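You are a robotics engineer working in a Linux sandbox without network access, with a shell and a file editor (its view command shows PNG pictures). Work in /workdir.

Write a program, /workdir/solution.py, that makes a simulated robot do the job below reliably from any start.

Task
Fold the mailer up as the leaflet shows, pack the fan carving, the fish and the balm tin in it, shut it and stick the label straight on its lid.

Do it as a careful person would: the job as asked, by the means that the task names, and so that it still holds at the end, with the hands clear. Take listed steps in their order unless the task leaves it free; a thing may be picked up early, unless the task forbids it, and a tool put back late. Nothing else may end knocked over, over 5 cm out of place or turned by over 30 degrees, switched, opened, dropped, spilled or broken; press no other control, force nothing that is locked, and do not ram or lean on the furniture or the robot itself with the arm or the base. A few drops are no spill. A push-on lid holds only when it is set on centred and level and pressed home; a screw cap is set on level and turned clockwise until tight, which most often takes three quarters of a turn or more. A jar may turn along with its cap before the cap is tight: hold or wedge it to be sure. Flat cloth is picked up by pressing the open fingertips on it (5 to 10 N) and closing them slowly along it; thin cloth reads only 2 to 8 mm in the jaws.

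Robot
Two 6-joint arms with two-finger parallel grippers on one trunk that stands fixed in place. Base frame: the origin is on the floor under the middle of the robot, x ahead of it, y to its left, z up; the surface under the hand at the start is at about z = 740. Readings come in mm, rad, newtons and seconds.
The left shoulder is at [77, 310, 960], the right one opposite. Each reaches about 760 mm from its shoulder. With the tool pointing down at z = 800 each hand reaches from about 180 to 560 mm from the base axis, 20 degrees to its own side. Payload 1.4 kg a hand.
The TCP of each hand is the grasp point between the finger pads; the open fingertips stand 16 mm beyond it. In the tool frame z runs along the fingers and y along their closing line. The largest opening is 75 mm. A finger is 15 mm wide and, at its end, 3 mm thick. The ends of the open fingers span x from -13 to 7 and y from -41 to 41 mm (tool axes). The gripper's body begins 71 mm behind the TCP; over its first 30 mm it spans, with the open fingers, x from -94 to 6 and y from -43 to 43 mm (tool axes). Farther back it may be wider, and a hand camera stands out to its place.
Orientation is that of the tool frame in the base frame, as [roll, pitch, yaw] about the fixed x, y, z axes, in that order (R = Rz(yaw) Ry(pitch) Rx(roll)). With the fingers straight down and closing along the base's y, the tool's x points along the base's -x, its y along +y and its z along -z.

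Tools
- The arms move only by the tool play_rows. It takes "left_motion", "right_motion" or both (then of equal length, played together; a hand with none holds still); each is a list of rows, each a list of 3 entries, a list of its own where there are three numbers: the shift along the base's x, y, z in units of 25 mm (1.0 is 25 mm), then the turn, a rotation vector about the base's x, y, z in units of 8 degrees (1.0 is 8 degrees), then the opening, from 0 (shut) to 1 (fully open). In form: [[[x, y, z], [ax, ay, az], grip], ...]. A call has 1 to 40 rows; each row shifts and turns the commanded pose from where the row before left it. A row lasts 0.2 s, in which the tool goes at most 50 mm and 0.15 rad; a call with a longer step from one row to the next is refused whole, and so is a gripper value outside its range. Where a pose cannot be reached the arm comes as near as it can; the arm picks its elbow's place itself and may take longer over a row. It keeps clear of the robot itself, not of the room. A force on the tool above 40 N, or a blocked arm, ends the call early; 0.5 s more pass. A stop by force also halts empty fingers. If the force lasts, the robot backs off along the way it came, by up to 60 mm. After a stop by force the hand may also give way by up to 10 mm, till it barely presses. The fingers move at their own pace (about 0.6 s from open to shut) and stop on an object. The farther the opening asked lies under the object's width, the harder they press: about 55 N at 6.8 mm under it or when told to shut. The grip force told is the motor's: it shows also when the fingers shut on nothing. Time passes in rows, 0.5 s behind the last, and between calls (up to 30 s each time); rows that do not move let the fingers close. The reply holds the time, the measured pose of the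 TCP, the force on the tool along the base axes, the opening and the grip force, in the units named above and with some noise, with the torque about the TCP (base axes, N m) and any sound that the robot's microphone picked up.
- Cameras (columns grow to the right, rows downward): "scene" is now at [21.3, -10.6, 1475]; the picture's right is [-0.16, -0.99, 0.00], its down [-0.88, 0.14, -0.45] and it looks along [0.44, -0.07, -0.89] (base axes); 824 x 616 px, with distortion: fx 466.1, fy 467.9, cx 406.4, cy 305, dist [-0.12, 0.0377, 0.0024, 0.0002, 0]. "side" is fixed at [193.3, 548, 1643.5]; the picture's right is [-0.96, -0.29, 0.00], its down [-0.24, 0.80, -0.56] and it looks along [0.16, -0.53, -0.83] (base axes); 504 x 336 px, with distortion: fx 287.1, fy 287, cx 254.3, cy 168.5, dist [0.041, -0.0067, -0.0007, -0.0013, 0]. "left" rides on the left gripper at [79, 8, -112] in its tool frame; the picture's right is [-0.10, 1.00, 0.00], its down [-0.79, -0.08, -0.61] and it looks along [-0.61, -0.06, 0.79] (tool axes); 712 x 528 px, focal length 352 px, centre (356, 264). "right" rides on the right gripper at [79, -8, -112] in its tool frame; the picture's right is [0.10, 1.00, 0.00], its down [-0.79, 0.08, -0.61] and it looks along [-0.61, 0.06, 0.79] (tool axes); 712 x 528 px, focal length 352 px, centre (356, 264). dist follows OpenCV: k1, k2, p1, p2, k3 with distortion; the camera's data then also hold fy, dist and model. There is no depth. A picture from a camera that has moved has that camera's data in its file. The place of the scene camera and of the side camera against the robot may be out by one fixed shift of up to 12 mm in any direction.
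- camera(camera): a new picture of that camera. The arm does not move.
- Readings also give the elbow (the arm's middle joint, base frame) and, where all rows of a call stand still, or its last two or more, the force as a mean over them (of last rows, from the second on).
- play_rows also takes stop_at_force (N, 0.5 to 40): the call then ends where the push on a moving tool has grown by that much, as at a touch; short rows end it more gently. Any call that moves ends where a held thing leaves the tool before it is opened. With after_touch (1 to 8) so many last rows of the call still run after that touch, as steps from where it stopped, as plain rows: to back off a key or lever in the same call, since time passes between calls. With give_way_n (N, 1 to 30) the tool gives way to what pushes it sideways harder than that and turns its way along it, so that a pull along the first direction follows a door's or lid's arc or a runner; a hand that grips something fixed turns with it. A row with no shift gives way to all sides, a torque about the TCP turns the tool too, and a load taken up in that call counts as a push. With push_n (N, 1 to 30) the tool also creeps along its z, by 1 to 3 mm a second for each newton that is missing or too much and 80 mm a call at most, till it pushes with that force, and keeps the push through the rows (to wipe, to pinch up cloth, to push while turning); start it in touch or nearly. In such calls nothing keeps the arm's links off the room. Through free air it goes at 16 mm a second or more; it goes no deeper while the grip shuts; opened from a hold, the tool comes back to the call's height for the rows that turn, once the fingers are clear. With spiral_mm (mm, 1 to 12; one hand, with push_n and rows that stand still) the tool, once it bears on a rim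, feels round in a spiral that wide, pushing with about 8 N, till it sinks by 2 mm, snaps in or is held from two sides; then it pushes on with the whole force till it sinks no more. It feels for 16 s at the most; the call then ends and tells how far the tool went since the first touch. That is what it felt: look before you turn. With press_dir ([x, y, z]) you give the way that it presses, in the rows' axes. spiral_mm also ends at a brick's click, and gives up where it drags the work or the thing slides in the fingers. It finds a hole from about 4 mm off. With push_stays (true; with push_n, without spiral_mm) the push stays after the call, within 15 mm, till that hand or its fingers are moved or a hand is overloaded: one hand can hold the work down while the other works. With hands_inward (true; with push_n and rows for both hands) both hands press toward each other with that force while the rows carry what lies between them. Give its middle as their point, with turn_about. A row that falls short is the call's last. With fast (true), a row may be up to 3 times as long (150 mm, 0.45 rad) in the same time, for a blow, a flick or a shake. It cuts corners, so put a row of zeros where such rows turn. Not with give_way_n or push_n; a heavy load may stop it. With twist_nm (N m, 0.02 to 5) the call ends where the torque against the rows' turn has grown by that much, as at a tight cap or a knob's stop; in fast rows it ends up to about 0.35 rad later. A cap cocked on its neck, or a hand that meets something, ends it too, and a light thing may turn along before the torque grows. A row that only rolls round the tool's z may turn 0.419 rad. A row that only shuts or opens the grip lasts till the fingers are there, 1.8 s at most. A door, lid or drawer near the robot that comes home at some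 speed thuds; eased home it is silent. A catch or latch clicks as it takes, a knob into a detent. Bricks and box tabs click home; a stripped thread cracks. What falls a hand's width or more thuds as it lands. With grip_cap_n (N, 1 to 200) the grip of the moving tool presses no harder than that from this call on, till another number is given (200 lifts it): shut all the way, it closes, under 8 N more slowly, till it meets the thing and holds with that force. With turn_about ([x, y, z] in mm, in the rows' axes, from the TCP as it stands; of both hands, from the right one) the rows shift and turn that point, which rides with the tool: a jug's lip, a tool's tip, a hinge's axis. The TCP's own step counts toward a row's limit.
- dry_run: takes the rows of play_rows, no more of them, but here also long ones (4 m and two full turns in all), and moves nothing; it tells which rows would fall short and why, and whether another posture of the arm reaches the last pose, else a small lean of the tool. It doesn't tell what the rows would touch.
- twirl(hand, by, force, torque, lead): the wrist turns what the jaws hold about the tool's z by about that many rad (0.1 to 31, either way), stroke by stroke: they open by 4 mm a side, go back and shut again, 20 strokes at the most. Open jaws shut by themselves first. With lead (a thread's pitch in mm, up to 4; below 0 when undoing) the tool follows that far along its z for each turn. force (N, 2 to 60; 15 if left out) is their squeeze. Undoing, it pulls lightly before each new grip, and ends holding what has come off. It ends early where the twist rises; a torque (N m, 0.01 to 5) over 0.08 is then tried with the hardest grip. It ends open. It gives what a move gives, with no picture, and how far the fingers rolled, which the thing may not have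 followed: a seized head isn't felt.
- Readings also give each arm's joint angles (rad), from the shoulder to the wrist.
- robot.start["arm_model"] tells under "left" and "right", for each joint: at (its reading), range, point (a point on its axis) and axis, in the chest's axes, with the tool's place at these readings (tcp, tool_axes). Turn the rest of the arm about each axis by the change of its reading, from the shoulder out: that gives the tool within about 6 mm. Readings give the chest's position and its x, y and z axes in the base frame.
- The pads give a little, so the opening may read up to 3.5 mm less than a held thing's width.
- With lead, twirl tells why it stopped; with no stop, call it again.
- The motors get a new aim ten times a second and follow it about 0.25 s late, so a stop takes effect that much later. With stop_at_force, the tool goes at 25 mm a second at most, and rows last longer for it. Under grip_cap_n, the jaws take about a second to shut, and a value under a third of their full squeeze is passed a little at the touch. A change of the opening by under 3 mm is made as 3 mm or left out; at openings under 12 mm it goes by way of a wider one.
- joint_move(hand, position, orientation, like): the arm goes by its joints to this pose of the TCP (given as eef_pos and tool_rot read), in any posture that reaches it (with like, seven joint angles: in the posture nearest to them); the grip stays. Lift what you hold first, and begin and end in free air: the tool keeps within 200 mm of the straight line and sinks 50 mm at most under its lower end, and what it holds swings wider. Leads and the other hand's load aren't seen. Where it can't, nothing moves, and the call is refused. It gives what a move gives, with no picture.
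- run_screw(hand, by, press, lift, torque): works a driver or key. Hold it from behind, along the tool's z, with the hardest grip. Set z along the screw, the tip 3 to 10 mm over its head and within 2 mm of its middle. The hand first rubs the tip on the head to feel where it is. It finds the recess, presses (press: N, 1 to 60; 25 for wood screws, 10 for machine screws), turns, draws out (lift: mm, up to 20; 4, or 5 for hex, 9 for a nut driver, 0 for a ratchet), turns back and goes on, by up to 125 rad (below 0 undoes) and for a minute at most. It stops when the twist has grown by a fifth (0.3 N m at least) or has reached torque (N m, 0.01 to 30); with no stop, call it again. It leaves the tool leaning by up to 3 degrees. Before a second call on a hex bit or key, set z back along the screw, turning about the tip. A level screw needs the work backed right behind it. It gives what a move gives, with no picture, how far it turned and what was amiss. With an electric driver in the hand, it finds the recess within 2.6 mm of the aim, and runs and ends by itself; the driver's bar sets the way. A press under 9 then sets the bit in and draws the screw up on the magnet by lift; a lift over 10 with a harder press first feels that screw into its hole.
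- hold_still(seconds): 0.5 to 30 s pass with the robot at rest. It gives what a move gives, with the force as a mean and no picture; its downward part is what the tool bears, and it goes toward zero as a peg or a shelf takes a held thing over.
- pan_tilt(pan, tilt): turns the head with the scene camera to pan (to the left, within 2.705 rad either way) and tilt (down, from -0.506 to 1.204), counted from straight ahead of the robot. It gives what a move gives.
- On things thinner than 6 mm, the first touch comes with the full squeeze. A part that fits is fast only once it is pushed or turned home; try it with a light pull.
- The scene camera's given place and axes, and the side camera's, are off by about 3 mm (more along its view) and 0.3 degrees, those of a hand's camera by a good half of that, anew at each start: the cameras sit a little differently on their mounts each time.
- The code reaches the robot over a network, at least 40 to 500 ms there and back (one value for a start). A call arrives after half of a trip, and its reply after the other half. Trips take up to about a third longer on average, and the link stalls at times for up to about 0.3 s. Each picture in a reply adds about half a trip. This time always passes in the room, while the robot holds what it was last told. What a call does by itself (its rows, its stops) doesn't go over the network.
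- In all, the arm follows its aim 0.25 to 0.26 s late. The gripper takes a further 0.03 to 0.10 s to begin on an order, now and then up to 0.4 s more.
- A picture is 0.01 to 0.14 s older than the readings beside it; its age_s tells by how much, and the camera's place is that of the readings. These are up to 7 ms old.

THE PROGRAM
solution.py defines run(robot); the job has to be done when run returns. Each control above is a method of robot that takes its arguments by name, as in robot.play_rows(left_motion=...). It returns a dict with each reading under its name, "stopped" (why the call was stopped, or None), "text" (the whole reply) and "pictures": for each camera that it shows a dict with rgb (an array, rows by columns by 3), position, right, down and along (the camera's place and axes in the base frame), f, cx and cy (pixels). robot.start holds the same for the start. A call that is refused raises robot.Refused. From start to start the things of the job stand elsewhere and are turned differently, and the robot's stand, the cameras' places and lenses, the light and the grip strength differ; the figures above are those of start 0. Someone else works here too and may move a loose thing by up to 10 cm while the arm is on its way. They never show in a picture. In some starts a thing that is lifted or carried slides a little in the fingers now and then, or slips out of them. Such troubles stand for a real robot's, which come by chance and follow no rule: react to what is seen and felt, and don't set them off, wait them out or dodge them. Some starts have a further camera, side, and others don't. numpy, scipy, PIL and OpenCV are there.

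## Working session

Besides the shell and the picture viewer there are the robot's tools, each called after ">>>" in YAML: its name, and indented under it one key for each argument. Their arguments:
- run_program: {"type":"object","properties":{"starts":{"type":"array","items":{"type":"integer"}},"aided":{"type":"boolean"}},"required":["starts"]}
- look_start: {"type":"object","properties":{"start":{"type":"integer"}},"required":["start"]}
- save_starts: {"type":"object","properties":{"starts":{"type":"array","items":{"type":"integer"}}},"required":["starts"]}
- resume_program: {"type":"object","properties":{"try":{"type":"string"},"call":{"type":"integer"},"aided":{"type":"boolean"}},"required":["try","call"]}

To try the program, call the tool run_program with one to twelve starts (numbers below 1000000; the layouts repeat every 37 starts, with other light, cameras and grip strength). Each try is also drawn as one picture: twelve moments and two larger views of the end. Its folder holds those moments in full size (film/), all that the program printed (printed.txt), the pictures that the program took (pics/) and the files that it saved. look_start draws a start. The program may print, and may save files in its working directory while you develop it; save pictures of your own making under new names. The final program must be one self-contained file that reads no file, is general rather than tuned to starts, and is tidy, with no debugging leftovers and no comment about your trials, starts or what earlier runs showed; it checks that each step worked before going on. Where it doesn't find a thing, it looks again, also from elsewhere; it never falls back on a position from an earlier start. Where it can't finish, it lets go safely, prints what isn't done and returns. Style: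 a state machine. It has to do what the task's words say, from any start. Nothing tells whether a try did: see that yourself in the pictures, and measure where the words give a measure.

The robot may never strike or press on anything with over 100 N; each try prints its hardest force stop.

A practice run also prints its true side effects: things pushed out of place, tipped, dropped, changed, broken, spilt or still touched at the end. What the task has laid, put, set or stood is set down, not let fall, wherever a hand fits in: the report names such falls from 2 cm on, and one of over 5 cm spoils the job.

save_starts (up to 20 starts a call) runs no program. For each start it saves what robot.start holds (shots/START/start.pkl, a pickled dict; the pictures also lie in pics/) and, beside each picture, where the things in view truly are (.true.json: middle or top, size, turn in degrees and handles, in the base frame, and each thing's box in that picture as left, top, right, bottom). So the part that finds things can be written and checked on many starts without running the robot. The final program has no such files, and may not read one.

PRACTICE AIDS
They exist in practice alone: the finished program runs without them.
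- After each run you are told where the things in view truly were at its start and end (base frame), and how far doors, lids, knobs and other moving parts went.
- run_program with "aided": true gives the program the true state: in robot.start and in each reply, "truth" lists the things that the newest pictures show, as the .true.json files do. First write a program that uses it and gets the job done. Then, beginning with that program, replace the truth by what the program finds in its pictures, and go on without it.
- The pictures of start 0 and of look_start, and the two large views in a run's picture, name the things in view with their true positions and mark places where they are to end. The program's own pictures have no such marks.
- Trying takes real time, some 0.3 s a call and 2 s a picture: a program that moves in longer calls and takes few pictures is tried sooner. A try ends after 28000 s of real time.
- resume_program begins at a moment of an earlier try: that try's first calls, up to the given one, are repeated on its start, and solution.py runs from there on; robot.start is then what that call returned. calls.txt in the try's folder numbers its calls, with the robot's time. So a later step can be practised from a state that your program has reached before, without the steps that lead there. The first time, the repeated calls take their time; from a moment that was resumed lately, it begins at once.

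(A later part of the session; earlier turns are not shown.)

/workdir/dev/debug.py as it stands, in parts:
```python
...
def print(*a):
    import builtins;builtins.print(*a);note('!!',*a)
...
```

```bash
cd /workdir && cp old/solution_097.py solution.py; for d in runs/098_*; do echo == $d; grep "VARIANT\|FIT\|lift_by_edge.*\[ *-[0-9.]* *1[78]\|saved.*crease\|LOC" $d/out.txt | sed -n '/saved/,$p' | sed 's/gap.*| \[[^]]*\] -[0-9.]* 0//' | cut -c1-130; done
```

```text
== runs/098_start102
== saved 83 -> crease_flaps t78
90 LOC 350 -140 4 moved [-0.3 -0.8] err [-0.3 -0.9  0.2] [40] 
VARIANT 23 0
115 lift_by_edge r t110 at [-46.2 180.5  68.8] miss [-6.9 -1.  -6.5] F [-0.2 -1.1 -2.5] p6  
120 LOC 350 -138 4 moved [-0.   1.5] err [-0.5  1.  -0.2] [40] 
121 FIT right inner=4/0;
VARIANT 23 6
146 lift_by_edge r t135 at [-44.9 180.6  71.6] miss [-6.2 -1.1 -6. ] F [ 0.  -1.7 -1.9] p5  Ri=8 Rt=-2
151 LOC 350 -139 4 moved [ 0.3 -0.7] err [-0.5  0.5 -0.1] [42] 
152 FIT right inner=9/8;
VARIANT 27 0
177 lift_by_edge r t160 at [-46.2 181.7  69.3] miss [-7.4  0.1 -6.7] F [ 1.7 -1.5 -3.9] p5  Ri=44 Ro=25 Rt=11
182 LOC 352 -142 4 moved [ 1.5 -3. ] err [ 0.4 -2.5  0.5] [41] 
183 FIT right inner=30/21 BADFIT;
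== runs/098_start139
== saved 81 -> crease_flaps t108
88 LOC 350 -121 4 moved [-0.2 -0. ] err [-0.3 -0.1  0.1] [43] 
VARIANT 23 0
111 lift_by_edge r t151 at [-46.9 181.3  71. ] miss [-7.6 -0.3 -6.6] F [ 0.1 -0.5 -2.4] p5  
116 LOC 350 -120 4 moved [-0.   0.5] err [-0.6  0.9 -0.2] [40] 
117 FIT right inner=3/-0;
VARIANT 23 6
142 lift_by_edge r t188 at [-47.1 180.7  72.2] miss [-8.2 -1.  -5.9] F [ 0.7 -0.6 -3.2] p5  
147 LOC 350 -121 4 moved [ 0.5 -0.8] err [-0.7  0.5 -0.2] [41] 
148 FIT right inner=3/0;
VARIANT 27 0
171 lift_by_edge r t223 at [-48.1 180.1  71.4] miss [-9.1 -1.6 -7.2] F [ 1.6 -0.3 -1.4] p5  Ri=9 Rt=-1
176 LOC 351 -121 4 moved [ 0.5 -0.2] err [-0.4  0.5 -0.2] [44] 
177 FIT right inner=9/9;
VARIANT 18 8
204 lift_by_edge r t262 at [-42.9 183.5  73. ] miss [-3.3  1.9 -4. ] F [ 4.5 -2.  -1.3] p7  Ri=65 Ro=9 Rt=12
209 LOC 351 -122 4 moved [ 0.5 -0.7] err [-0.1  0.4  0. ] [45] 
210 FIT right inner=30/31;
== runs/098_start14
== saved 128 -> crease_flaps t164
135 LOC 299 -22 3 moved [0.2 3.3] err [ 0.1  1.  -0.2] [41] 
VARIANT 23 0
165 LOC 300 -23 3 moved [ 1.  -1.2] err [ 1.   0.2 -0.1] [42] 
166 FIT right inner=28/27;
== runs/098_start143
== saved 130 -> crease_flaps t138
137 LOC 342 -60 3 moved [0.5 1.3] err [-0.4 -0.1 -0. ] [43] 
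VARIANT 23 0
169 LOC 343 -60 3 moved [ 0.3 -0.3] err [-0.6 -0.4  0.1] [45] 
170 FIT right inner=32/32;
== runs/098_start28
== saved 79 -> crease_flaps t81
86 LOC 349 -126 4 moved [-0.5  0.8] err [-0.5  0.6  0. ] [43] 
VARIANT 23 0
113 lift_by_edge r t115 at [-45.3 181.6  72.6] miss [-6.4 -0.1 -5.8] F [ 0.8 -0.9 -2.4] p5  Ri=3 Rt=-2
118 LOC 350 -126 4 moved [ 0.2 -0. ] err [-0.5  1.1 -0.1] [41] 
119 FIT right inner=6/3;
VARIANT 23 6
144 lift_by_edge r t142 at [-43.3 185.3  74.9] miss [-4.4  3.5 -3.8] F [ 1.7 -0.4 -1.6] p6  Ri=62 Ro=11 Rt=12
149 LOC 350 -127 4 moved [ 0.5 -0.7] err [-0.2  0.5  0. ] [43] 
150 FIT right inner=30/29;
== runs/098_start32
== saved 185 -> crease_flaps t183
192 LOC 346 -72 4 moved [ 0.8 -0.8] err [-0.   0.3 -0.2] [42] 
VARIANT 23 0
219 lift_by_edge r t220 at [-39.  180.1  68.4] miss [-1.2 -1.5 -7.4] F [-0.3 -0.4 -1.1] p5  
224 LOC 346 -72 4 moved [-0.   0.5] err [-0.5  0.8 -0.1] [41] 
225 FIT right inner=6/0;
VARIANT 23 6
252 lift_by_edge r t250 at [-39.2 178.5  69.6] miss [-1.  -3.  -6.8] F [-3.5 -1.4  0.4] p5  
254 lift_by_edge r t252 at [-37.2 188.2  85.4] miss [ 1.  -3.5 -0.2] F [ 0.6  1.1 -2.9] p6  
257 LOC 346 -72 4 moved [ 0.2 -0.3] err [-0.6  0.8 -0.1] [41] 
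258 FIT right inner=4/0;
VARIANT 27 0
283 lift_by_edge r t279 at [-35.5 188.6  84.9] miss [ 1.6 -3.1 -0.1] F [ 2.9  1.5 -1.6] p5  Ri=34
286 LOC 347 -72 4 moved [ 0.5 -0.3] err [-0.1  0.3 -0.1] [45] 
287 FIT right inner=33/34;
```

```bash
cd /workdir && sed -n '/-> square_blank/,/Setback/p' runs/098_start32/out.txt | head -40 | cut -c1-140; sed -n 53,72p src/f_moves.py; grep -n "def lock_side" -B45 -A28 src/f_moves.py
```

```text
== saved 87 -> square_blank t92
89 drag* l t97 at [ -0.5 135.3  45. ] miss [-0.5  0.3 -0. ] F [0.9 1.  2.3] p0 gap 30.0 | [345.0, -69.0, 741.0] -76.0 0 
91 touch_down l t99 at [ -0.6 134.3   9.9] miss [-0.6 -0.7  0.1] F [0.  1.3 2.5] p0 gap 30.0 | [345.0, -69.0, 741.0] -76.0 0 
93 touch_down l t100 at [ -0.9 134.4   2.3] miss [-0.9 -0.6  0.6] F [ 3.4 -2.   7.2] p0 gap 30.0 | [345.0, -69.0, 741.0] -76.0 0 
95 touch_down l t102 at [ -1.  134.5   2. ] miss [-1.  -0.5  1.6] F [ 0.9  0.2 10.4] p0 gap 30.0 | [345.0, -69.0, 741.0] -76.0 0 
97 drag l t102 at [ -0.9 135.    1.5] miss [-0.9 -0.   1.1] F [ 2.1 -1.6 15. ] p0 gap 30.0 | [345.0, -69.0, 741.0] -76.0 0 
99 drag* r t106 at [  0.6 135.8  46.9] miss [0.6 0.8 1.9] F [-1.2 -2.   1.5] p1 gap 30.0 | [345.0, -69.0, 741.0] -76.0 0 
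101 touch_down r t108 at [ -2.3 135.2  10. ] miss [-2.3  0.2  0.2] F [-3.9 -1.1  2.1] p-0 gap 30.0 | [345.0, -69.0, 741.0] -76.0 0 
103 touch_down r t109 at [ -0.7 135.2   2.5] miss [-0.7  0.2  0.9] F [ 0.1 -0.8  3.2] p0 gap 30.0 | [345.0, -69.0, 741.0] -76.0 0 
105 touch_down r t110 at [ -0.8 135.2   2.2] miss [-0.8  0.2  1.9] F [3.4 0.3 5.9] p0 gap 30.0 | [345.0, -69.0, 741.0] -76.0 0 
107 drag r t111 at [ -0.8 135.8   1.7] miss [-0.8  0.8  1.4] F [-2.9 -0.6 10.3] p0 gap 30.0 | [345.0, -69.0, 741.0] -76.0 0 
109 drag* l t112 at [ -1.1 135.7   1.3] miss [-1.1  0.7  0.9] F [-5.1 -0.2 10.1] p-0 gap 30.0 | [345.0, -69.0, 741.0] -76.0 0 
111 drag* l t114 at [ -4.  136.7   1.2] miss [-4.   1.7  0.8] F [-7.5 -1.6 10.8] p-1 gap 30.0 | [346.0, -68.0, 741.0] -77.0 0 
113 drag* l t115 at [ -3.3 138.2   1.6] miss [-3.3  3.2  1.1] F [-7.3  0.4  9.3] p-1 gap 30.0 | [345.0, -66.0, 741.0] -80.0 0 Rt=1
115 drag* l t116 at [ -3.9 138.8   1.2] miss [-3.9  3.8  0.8] F [-8.4  2.8 12.6] p-1 gap 30.0 | [343.0, -64.0, 741.0] -84.0 0 Rt=1
117 drag* l t117 at [ -3.1 138.5   1.4] miss [-3.1  3.5  1. ] F [-9.1  3.6 11.8] p-1 gap 30.0 | [343.0, -64.0, 741.0] -84.0 0 Rt=1
119 drag* l t118 at [ -2.9 138.3   1.4] miss [-2.9  3.3  1. ] F [-6.2  1.7 12.9] p-1 gap 30.0 | [343.0, -64.0, 741.0] -84.0 0 Rt=1
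121 drag* l t120 at [ -2.7 138.4   1.2] miss [-2.7  3.4  0.8] F [-8.1  4.1 12.8] p-1 gap 30.0 | [343.0, -64.0, 741.0] -84.0 0 Rt=1
  STOP 123 stopped in row 1 (right hand): the force on the tool passed its limit at 40 N (the readings are from after the stop); the command
123 drag l t121 at [ -5.2 138.2   2.6] miss [-5.2  3.2  2.2] F [-0.4 -0.1  2.2] p-0 gap 30.0 | [339.0, -64.0, 741.0] -85.0 0 Rt=1
!! Setback in square_blank: stopped in row 1 (right hand): the force on the tool passed its limit at 40 N (the readings are from after the s
== saved 142 -> square_blank t145
144 drag* l t156 at [  1.6 137.4  44.7] miss [ 1.6  2.4 -0.3] F [-3.9  3.3  1.7] p0 gap 30.0 | [339.0, -66.0, 742.0] -85.0 0 
146 touch_down l t157 at [ -0.3 136.5   8.4] miss [-0.3  1.5 -1.4] F [-2.6  3.   1.5] p0 gap 30.0 | [339.0, -66.0, 742.0] -85.0 0 
148 touch_down l t159 at [  0.8 135.7   3. ] miss [ 0.8  0.7 -0.3] F [-0.6  0.1  2.8] p0 gap 30.0 | [339.0, -66.0, 742.0] -85.0 0 
150 touch_down l t160 at [  0.6 135.5   2.3] miss [0.6 0.5 0.3] F [-2.   1.5  6. ] p0 gap 30.0 | [339.0, -66.0, 742.0] -85.0 0 
152 drag l t161 at [  0.2 135.5   1.7] miss [ 0.2  0.5 -0.2] F [ 5.7 -2.5 11.5] p0 gap 30.0 | [339.0, -66.0, 741.0] -85.0 0 
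154 drag* r t164 at [ -0.6 133.   43.4] miss [-0.6 -2.  -1.6] F [ 0.4 -1.1  2.3] p0 gap 30.0 | [339.0, -66.0, 741.0] -85.0 0 Rt=1
156 touch_down r t166 at [ -0.5 134.1   9.2] miss [-0.5 -0.9 -0.6] F [-2.6 -1.6  2.4] p0 gap 30.0 | [339.0, -66.0, 741.0] -85.0 0 Rt=1
158 touch_down r t168 at [ -0.  133.6   2.7] miss [-0.  -1.4  0.3] F [2.1 0.3 5.6] p0 gap 30.0 | [339.0, -66.0, 741.0] -85.0 0 Rt=1
160 touch_down r t169 at [ -0.1 133.6   2.5] miss [-0.1 -1.4  1.4] F [2.1 0.1 7.6] p0 gap 30.0 | [339.0, -66.0, 741.0] -85.0 0 Rt=1
162 drag r t170 at [  0.  133.8   1.7] miss [ 0.  -1.2  0.6] F [-1.7 -1.  12.8] p0 gap 30.0 | [339.0, -66.0, 741.0] -85.0 0 Rt=1
164 drag* l t171 at [  1.6 137.1   1.7] miss [ 1.6  2.1 -0.2] F [-5.   0.9  7.4] p0 gap 30.0 | [339.0, -66.0, 741.0] -85.0 0 Rt=1
166 drag* l t172 at [ -0.8 136.8   1.9] miss [-0.8  1.8 -0. ] F [-7.4  0.6  8.2] p-0 gap 30.0 | [339.0, -66.0, 741.0] -85.0 0 Rt=1
168 drag* l t173 at [ -3.7 136.7   1.4] miss [-3.7  1.7 -0.5] F [-7.9  0.8 10.4] p-1 gap 30.0 | [339.0, -66.0, 741.0] -85.0 0 Rt=1
170 drag* l t174 at [ -4.3 136.5   1.5] miss [-4.3  1.5 -0.4] F [-8.6  0.9 10. ] p-1 gap 30.0 | [339.0, -65.0, 741.0] -86.0 0 Rt=1
172 drag* l t175 at [ -4.  136.6   1.4] miss [-4.   1.6 -0.5] F [-4.   0.1 12.1] p-1 gap 30.0 | [339.0, -65.0, 741.0] -86.0 0 Rt=1
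174 drag* l t176 at [ -3.8 136.9   1. ] miss [-3.8  1.9 -0.9] F [-9.6  1.7 13.9] p-1 gap 30.0 | [339.0, -65.0, 741.0] -86.0 0 Rt=1
176 drag* l t178 at [ -3.5 136.8   1.2] miss [-3.5  1.8 -0.7] F [-5.  -1.2 13.3] p-1 gap 30.0 | [339.0, -65.0, 741.0] -86.0 0 Rt=1
178 drag l t179 at [ -5.1 136.1   2.8] miss [-1.6 -0.7  0.9] F [ 3.6 -2.6  3.3] p-0 gap 30.0 | [339.0, -65.0, 741.0] -86.0 0 Rt=1
def drag(hands, box, goal):
    """Slide the flat blank to a goal under the fingertips of both hands."""
    for hand in hands:
        hand.fly(box, u=0, w=135, z=45, gap=30)
        touch_down(hand, CARD)
        hand.go(push=(0, 0, -5))
        spot = hand.mirror * [0, 135, 0]
        way = (goal.world(spot) - box.world(spot)) @ goal.axes * hand.mirror
        hand.stance['push'] = way * 6 / max(np.linalg.norm(way), 8) - [0, 0, 5]
    for share in 0.1, 0.4, 0.7, 1, 1, 1, 1:
        for hand in hands:
            lack = np.r_[np.clip(0.35 * hand.miss()[:2], -2, 2), np.clip(0.5 * (15 - hand.force[2]), -4, 3)]
            hand.stance['push'] = hand.stance['push'] - lack
        hands[0].carry(box.toward(goal, share), both=True)
    for hand in hands:
        u, w, _ = hand.where()
        hand.go(u=u, w=w, push=(0, 0, -4))
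    for hand in hands:
        hand.sweep([dict(push=NO_PUSH), dict(z=10), dict(z=60)])

240-    gap = np.clip(min(out / cos(roll), (stance['z'] - 16) / sin(roll)), 30, 74)
241-    return dict(stance, u=np.interp(pitch, (15, 32), (-5, 5)), roll=roll, pitch=pitch, gap=gap)
242-
243-
244-def roll_side(hand, box, outer, bend):
245-    """Lead a half raised side over the ears and take it between the fingers."""
246-    first, over = astride_side(outer, bend), (88, np.clip(bend, 62, 85))
247-    slope = 75 - first['roll']
248-    before = dict(first, w=first['w'] + 65 * cos(slope), z=first['z'] + 65 * sin(slope))
249-    hand.fly(box, **dict(before, z=155))
250-    hand.sweep([dict(before, speed=20)] + [astride_side(*pair) for pair in np.linspace((outer, bend), over, 7)],
251-               speed=12)
252-    hand.sweep([astride_side(*pair) for pair in np.linspace(over, (89, 155), 9)], speed=10)
253-
254-
255-def squeeze_side(hand):
256-    """Shut the fingers on a straddled side. Tells whether both its walls are between them."""
257-    for _ in range(4):
258-        hand.go(w=EAR_HINGE, z=25, gap=0, settle=3)
259-        if hand.gap < 9.8:
260-            break
261-        hand.go(gap=hand.gap + 4)
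262-    return 6.5 < hand.gap < 15
263-
264-
265-def press_side(hand):
266-    """Press a squeezed side's tabs home with the palm, while the fingers only guide its walls."""
267-    hand.clicks, force, home = 0, 24, 0
268-    hand.sweep([dict(gap=0)], settle=2, grip_cap_n=2)
269-    for _ in range(3):
270-        if hand.squeeze > 12:
271-            hand.go(gap=hand.gap + 5, settle=1)
272-            hand.sweep([dict(gap=0)], settle=8, grip_cap_n=4)
273-    hand.sweep([dict(z=18, push=(0, 0, -share * force)) for share in (0, 0.2, 0.4, 0.6, 0.8, 0.9, 1)], settle=4)
274-    for _ in range(20):
275-        full = np.linalg.norm(hand.force) > 32.5 or force > 53
276-        force += 0 if full else 3
277-        hand.go(push=(0, 0, -force), settle=8 if full else 4)
278-        home += full and hand.clicks > 0
279-        if home == 5:
280-            break
281-    hand.sweep([dict(push=(0, 0, -12)), dict(push=NO_PUSH)])
282-    hand.sweep([dict(gap=28), dict(z=27, speed=3)], settle=2, grip_cap_n=200)
283-
284-
285:def lock_side(hand):
286-    """Shut a straddled side and leave it. Tells whether it could be pressed."""
287-    hand.sweep([dict(finger=MIDDLE, u=u, w=101 - gap / 2, gap=gap, roll=0, z=25) for u, gap in ((15, 28), (21, 22))],
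288-               speed=10)
289-    squeezed = any(squeeze_side(hand) for _ in range(3))
290-    if squeezed:
291-        press_side(hand)
292-    hand.go(w=EAR_HINGE - 1, gap=26 if squeezed else 60, settle=2)
293-    hand.sweep([dict(z=40), dict(u=5, z=110, pitch=30), dict(u=-35, pitch=18), dict(u=-50, w=190, z=125)], speed=16)
294-    return squeezed
295-
296-
297-def hold_side(hand, box):
298-    """Take a locked side between the fingers, not so hard that its tabs are wedged out."""
299-    hand.fly(box, u=-25, w=EAR_HINGE, z=115, pitch=18, gap=34)
300-    hand.sweep([dict(z=42)], speed=16, grip_cap_n=22)
301-    pinch(hand, 'side of the box', 7, 12, settle=3)
302-
303-
304-def leave_side(hand):
305-    hand.go(gap=26, push=NO_PUSH, settle=2)
306-    hand.sweep([dict(z=105, u=-35), dict(z=125, u=-50, w=190)], grip_cap_n=200)
```

```bash
cd /workdir && ls runs/097_start140/pics/*.png | xargs -n1 basename | sort -n | sed -n 60,105p | tr '\n' ' '; ls runs/097_start140/film | tr '\n' ' '; grep -v dry_run runs/097_start140/calls.txt | awk '$1>440 && $1<640 {printf "%s:%s%s ", $1,$2,($4=="camera"?"C":"")}'
```

```text
558_scene.png 571_scene.png 574_scene.png 575_scene.png 576_scene.png 579_left.png 582_left.png 599_scene.png 626_left.png 629_left.png 665_scene.png 666_scene.png 667_scene.png 668_scene.png 671_left.png 674_left.png 701_scene.png 736_left.png 739_left.png 751_scene.png 782_scene.png 795_scene.png 804_scene.png 819_scene.png 836_scene.png 851_scene.png 866_scene.png 899_scene.png 910_scene.png 911_scene.png 914_right.png 925_scene.png 928_scene.png 965_scene.png 00_0s.png 01_79s.png 02_179s.png 03_339s.png 04_454s.png 05_550s.png 06_648s.png 07_674s.png 08_754s.png 09_818s.png 10_899s.png 11_968s.png 441:450.8 443:453.9 445:455.2 447:459.0 448:459.1C 450:461.4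 452:464.0 453:464.1C 455:467.2 457:468.9 459:471.9 461:473.9 463:474.8 464:474.9C 466:477.9 468:481.4 470:483.4 472:487.9 474:489.1 476:491.4 477:491.4C 479:494.6 481:499.4 483:505.5 485:507.4 487:508.8 489:509.6 491:511.1 493:512.3 495:515.2 497:517.6 499:519.3 501:521.8 503:523.0 505:524.6 507:527.3 509:530.4 511:531.8 513:534.9 515:537.9 517:541.4 519:544.2 521:545.3 522:545.4C 523:550.0C 524:551.3C 526:556.4 528:558.1 530:561.1 532:562.8 534:564.2 536:566.3 537:566.4C 539:571.4 540:571.4C 541:571.7C 542:572.0C 544:576.4 545:576.4C 547:579.5 548:579.6C 550:581.0 552:582.2 554:583.1 556:583.9 558:584.8 560:585.6 562:588.5 564:590.2 565:590.2C 567:596.4 569:597.2 571:599.3 573:600.1 575:601.0 577:601.9 579:602.7 581:603.7 583:604.6 585:605.5 587:607.8 589:612.3 591:616.6 592:616.6C 594:619.8 595:619.9C 597:621.3 599:622.5 601:623.4 603:624.2 605:625.1 607:625.9 609:626.8 611:627.6 613:628.5 615:629.4 617:632.6 619:634.5 621:635.3 623:637.0 625:639.5 627:642.6 629:648.3 630:648.3C 631:649.5C 632:650.5C 633:650.8C 635:655.5 636:655.6C 638:659.1 639:659.1C 
```

```bash
cd /workdir; cmp solution.py old/solution_097.py && echo same; cat src/*.py | cmp - solution.py && echo srcsame; wc solution.py; grep -n "15, 18, 12" -n solution.py; grep -n "open(\|imwrite\|np.save\|pickle\|truth" solution.py
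```

```text
same
srcsame
 1895 10685 90410 solution.py
1530:        for force in self.until_creased(hand.name + ' inner', (15, 18, 12) * 2, hand):
```

```bash
cd /workdir; grep -n "def crease_inner_wall" -A75 solution.py; grep -n "#" solution.py | head -120
```

```text
1529:    def crease_inner_wall(self, hand):
1530-        for force in self.until_creased(hand.name + ' inner', (15, 18, 12) * 2, hand):
1531-            start_side(hand, self.box, force, self.pitch_by_label(hand))
1532-
1533-    def fold_side(self, hand):
1534-        outer, top, inner = side_hinges(hand)
1535-        for _ in range(3):
1536-            for _ in self.until_creased(outer, range(3)):
1537-                self.crease_inner_wall(hand)
1538-                if lift_side(hand, self.box, self.folds[outer], self.folds[inner]):
1539-                    self.folds[inner] = min(self.folds[inner], 20 + self.folds[inner] / 2)
1540-                else:
1541-                    self.measure([inner], hand=hand)
1542-            roll_side(hand, self.box, self.folds[outer], self.folds[inner])
1543-            self.folds.update({outer: 90, top: 85, inner: 95})
1544-            if self.check_side(hand, lock_side(hand)):
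1545-                return
1546-        raise Failed(f'the {hand.name} side does not lock')
1547-
1548-
1549-# ---------------------------------------------------------------- the state machine
1550-
1551-# The hinges whose angles are in doubt when a state breaks off.
1552-AT_STAKE = {'raise_back': ['back'], 'raise_front': ['back'], 'pin_ears': ['back'], 'crease_tuck': ['tuck'],
1553-            'lock_left_side': ['left outer', 'left inner'], 'lock_right_side': ['right outer', 'right inner'],
1554-            'shut_lid': ['lid', 'tuck']}
1555-
1556-
1557-class Job(Bench):
1558-    """The states of the job. Each does one step, checks it, and gives the state that follows."""
1559-
1560-    def __init__(self, robot):
1561-        super().__init__(robot)
1562-        self.packed, self.labelled, self.setbacks, self.broken_off = set(), False, 0, None
1563-
1564-    def advance(self, state):
1565-        try:
1566-            return state()
1567-        except (Failed, self.robot.Refused) as trouble:
1568-            print(f'Setback in {state.__name__}: {trouble}')
1569-            self.setbacks += 1
1570-            if state != self.recover:
1571-                self.broken_off = state.__name__
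1572-            return self.recover if self.setbacks < 12 else self.finish
1573-
1574-    def find_blank(self):
1575-        """Find the blank, and take the scene camera's sight of it as the measure of all places."""
1576-        self.park()
1577-        for pan, tilt in (-0.1, 1.08), (-0.4, 1.0), (0.3, 1.0):
1578-            self.robot.pan_tilt(pan=pan, tilt=tilt)
1579-            view = self.scene()
1580-            self.box = search_blank(view, Frame(350, 400 * pan), 240, 60, cell=3.0)
1581-            if len(settle_view(view, self.box, (8, 4, 3), [30, 30, 8, 0.3, 0.3, 5])[0]) > 110:
1582-                self.scene_pose, self.lane = (view.place, view.axes), self.box.y
1583-                return self.survey_arms
1584-        raise Failed('the blank is not in sight')
1585-
1586-    def survey_arms(self):
1587-        for hand in self.hands:
1588-            if not hand.surveyed:
1589-                self.survey(hand)
1590-                hand.surveyed = True
1591-        self.label = self.seek(self.right, 'label', FEEDER, 45)
1592-        self.park()
1593-        return self.square_blank
1594-
1595-    def square_blank(self):
1596-        """Lay the blank square to the robot, where both hands reach all its flaps."""
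1597-        goal = Frame(np.clip(self.box.x, 303, 345), self.lane + 5)
1598-        for _ in range(4):
1599-            if not self.box.near(goal, 15, 5):
1600-                drag(self.hands, self.box, goal)
1601-                self.box = goal
1602-                self.locate()
1603-        if not self.box.near(goal, 30, 10):
1604-            raise Failed('the blank does not slide')
26:# ---------------------------------------------------------------- geometry
125:# ---------------------------------------------------------------- arms
308:                # A flap that parts from the fingers stops a call just as a lost load does.
391:# ---------------------------------------------------------------- the flat blank
544:# ---------------------------------------------------------------- the mailer with its folds
734:# ---------------------------------------------------------------- the goods and the label
737:# A tint is the redness, yellowness and shade that follow from the logarithms of red, green and blue.
740:# Each thing's tint against that of the table, and how far that strays between sunlight and shadow.
743:# The height of each thing's outline, and that outline.
797:# ---------------------------------------------------------------- moves by touch
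840:# ---------------------------------------------------------------- moves for the flat blank
926:# ---------------------------------------------------------------- moves for the walls
1103:# ---------------------------------------------------------------- moves for the lid
1208:# ---------------------------------------------------------------- moves for the goods
1210:# Each thing's width, where along its length and under which heading it is taken, and the stance for laying it down.
1298:# ---------------------------------------------------------------- moves for the label
1346:# ---------------------------------------------------------------- what the robot knows of the work
1352:# For each kind of hinge: the least angle that will do once it is creased, the usual one, and the largest.
1549:# ---------------------------------------------------------------- the state machine
1551:# The hinges whose angles are in doubt when a state breaks off.
```

```bash
cd /workdir; mkdir -p /tmp/chk && cp solution.py /tmp/chk/ && (cd /tmp/chk && python3 -c "import solution; print(solution.run)"); sed -n 1,25p solution.py; for d in $(ls -d */097* 097* 2>/dev/null); do echo "== $d"; for f in $(find $d -name printed.txt); do echo "-- $f"; head -c 700 $f; done; done
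```

```text
<function run at 0x7f22865011c0>
"""Fold a roll-end mailer, pack three goods in it, shut it and label it.

Lengths are in mm, angles in degrees, forces in newtons. Heights count from the table top.
The mailer's frame has its origin in the middle of its floor, u toward the lid, v to the left.
"""
import re
from contextlib import suppress
from copy import copy
from itertools import product

import cv2
import numpy as np
from scipy.optimize import least_squares
from scipy.spatial import cKDTree
from scipy.spatial.transform import Rotation
from scipy.special import erf

TABLE = 740.0
CARD = 2.8


class Failed(Exception):
    """A step did not have its effect."""


== runs/097_start136
-- runs/097_start136/printed.txt
The mailer is packed, shut and labelled.
== runs/097_start137
-- runs/097_start137/printed.txt
The mailer is packed, shut and labelled.
== runs/097_start138
-- runs/097_start138/printed.txt
The mailer is packed, shut and labelled.
== runs/097_start139
-- runs/097_start139/printed.txt
Setback in crease_flaps: the right inner hinge does not stay folded
The mailer is packed, shut and labelled.
== runs/097_start140
-- runs/097_start140/printed.txt
Setback in lock_right_side: stopped in row 3 (right hand): the force on the tool passed its limit at 40 N (the readings are from after the stop); the commanded pose is now the measured one
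Setback in pack: stopped in row 5 (left hand): the held thing left the tool; the commanded pose is now the measured one
The mailer is packed, shut and labelled.
== runs/097_start141
-- runs/097_start141/printed.txt
The mailer is packed, shut and labelled.
== runs/097_start142
-- runs/097_start142/printed.txt
The mailer is packed, shut and labelled.
== runs/097_start143
-- runs/097_start143/printed.txt
Setback in crease_flaps: the right inner hinge does not stay folded
Setback in crease_flaps: the right inner hinge does not stay folded
Setback in crease_flaps: the right inner hinge does not stay folded
The mailer is packed, shut and labelled.
== runs/097_start144
-- runs/097_start144/printed.txt
Setback in raise_front: the back ear has slipped from the fingers
The mailer is packed, shut and labelled.
== runs/097_start145
-- runs/097_start145/printed.txt
The mailer is packed, shut and labelled.
== runs/097_start162
-- runs/097_start162/printed.txt
Setback in shut_lid: the lid does not stay shut
The mailer is packed, shut and labelled.
== runs/097_start170
-- runs/097_start170/printed.txt
The mailer is packed, shut and labelled.
```

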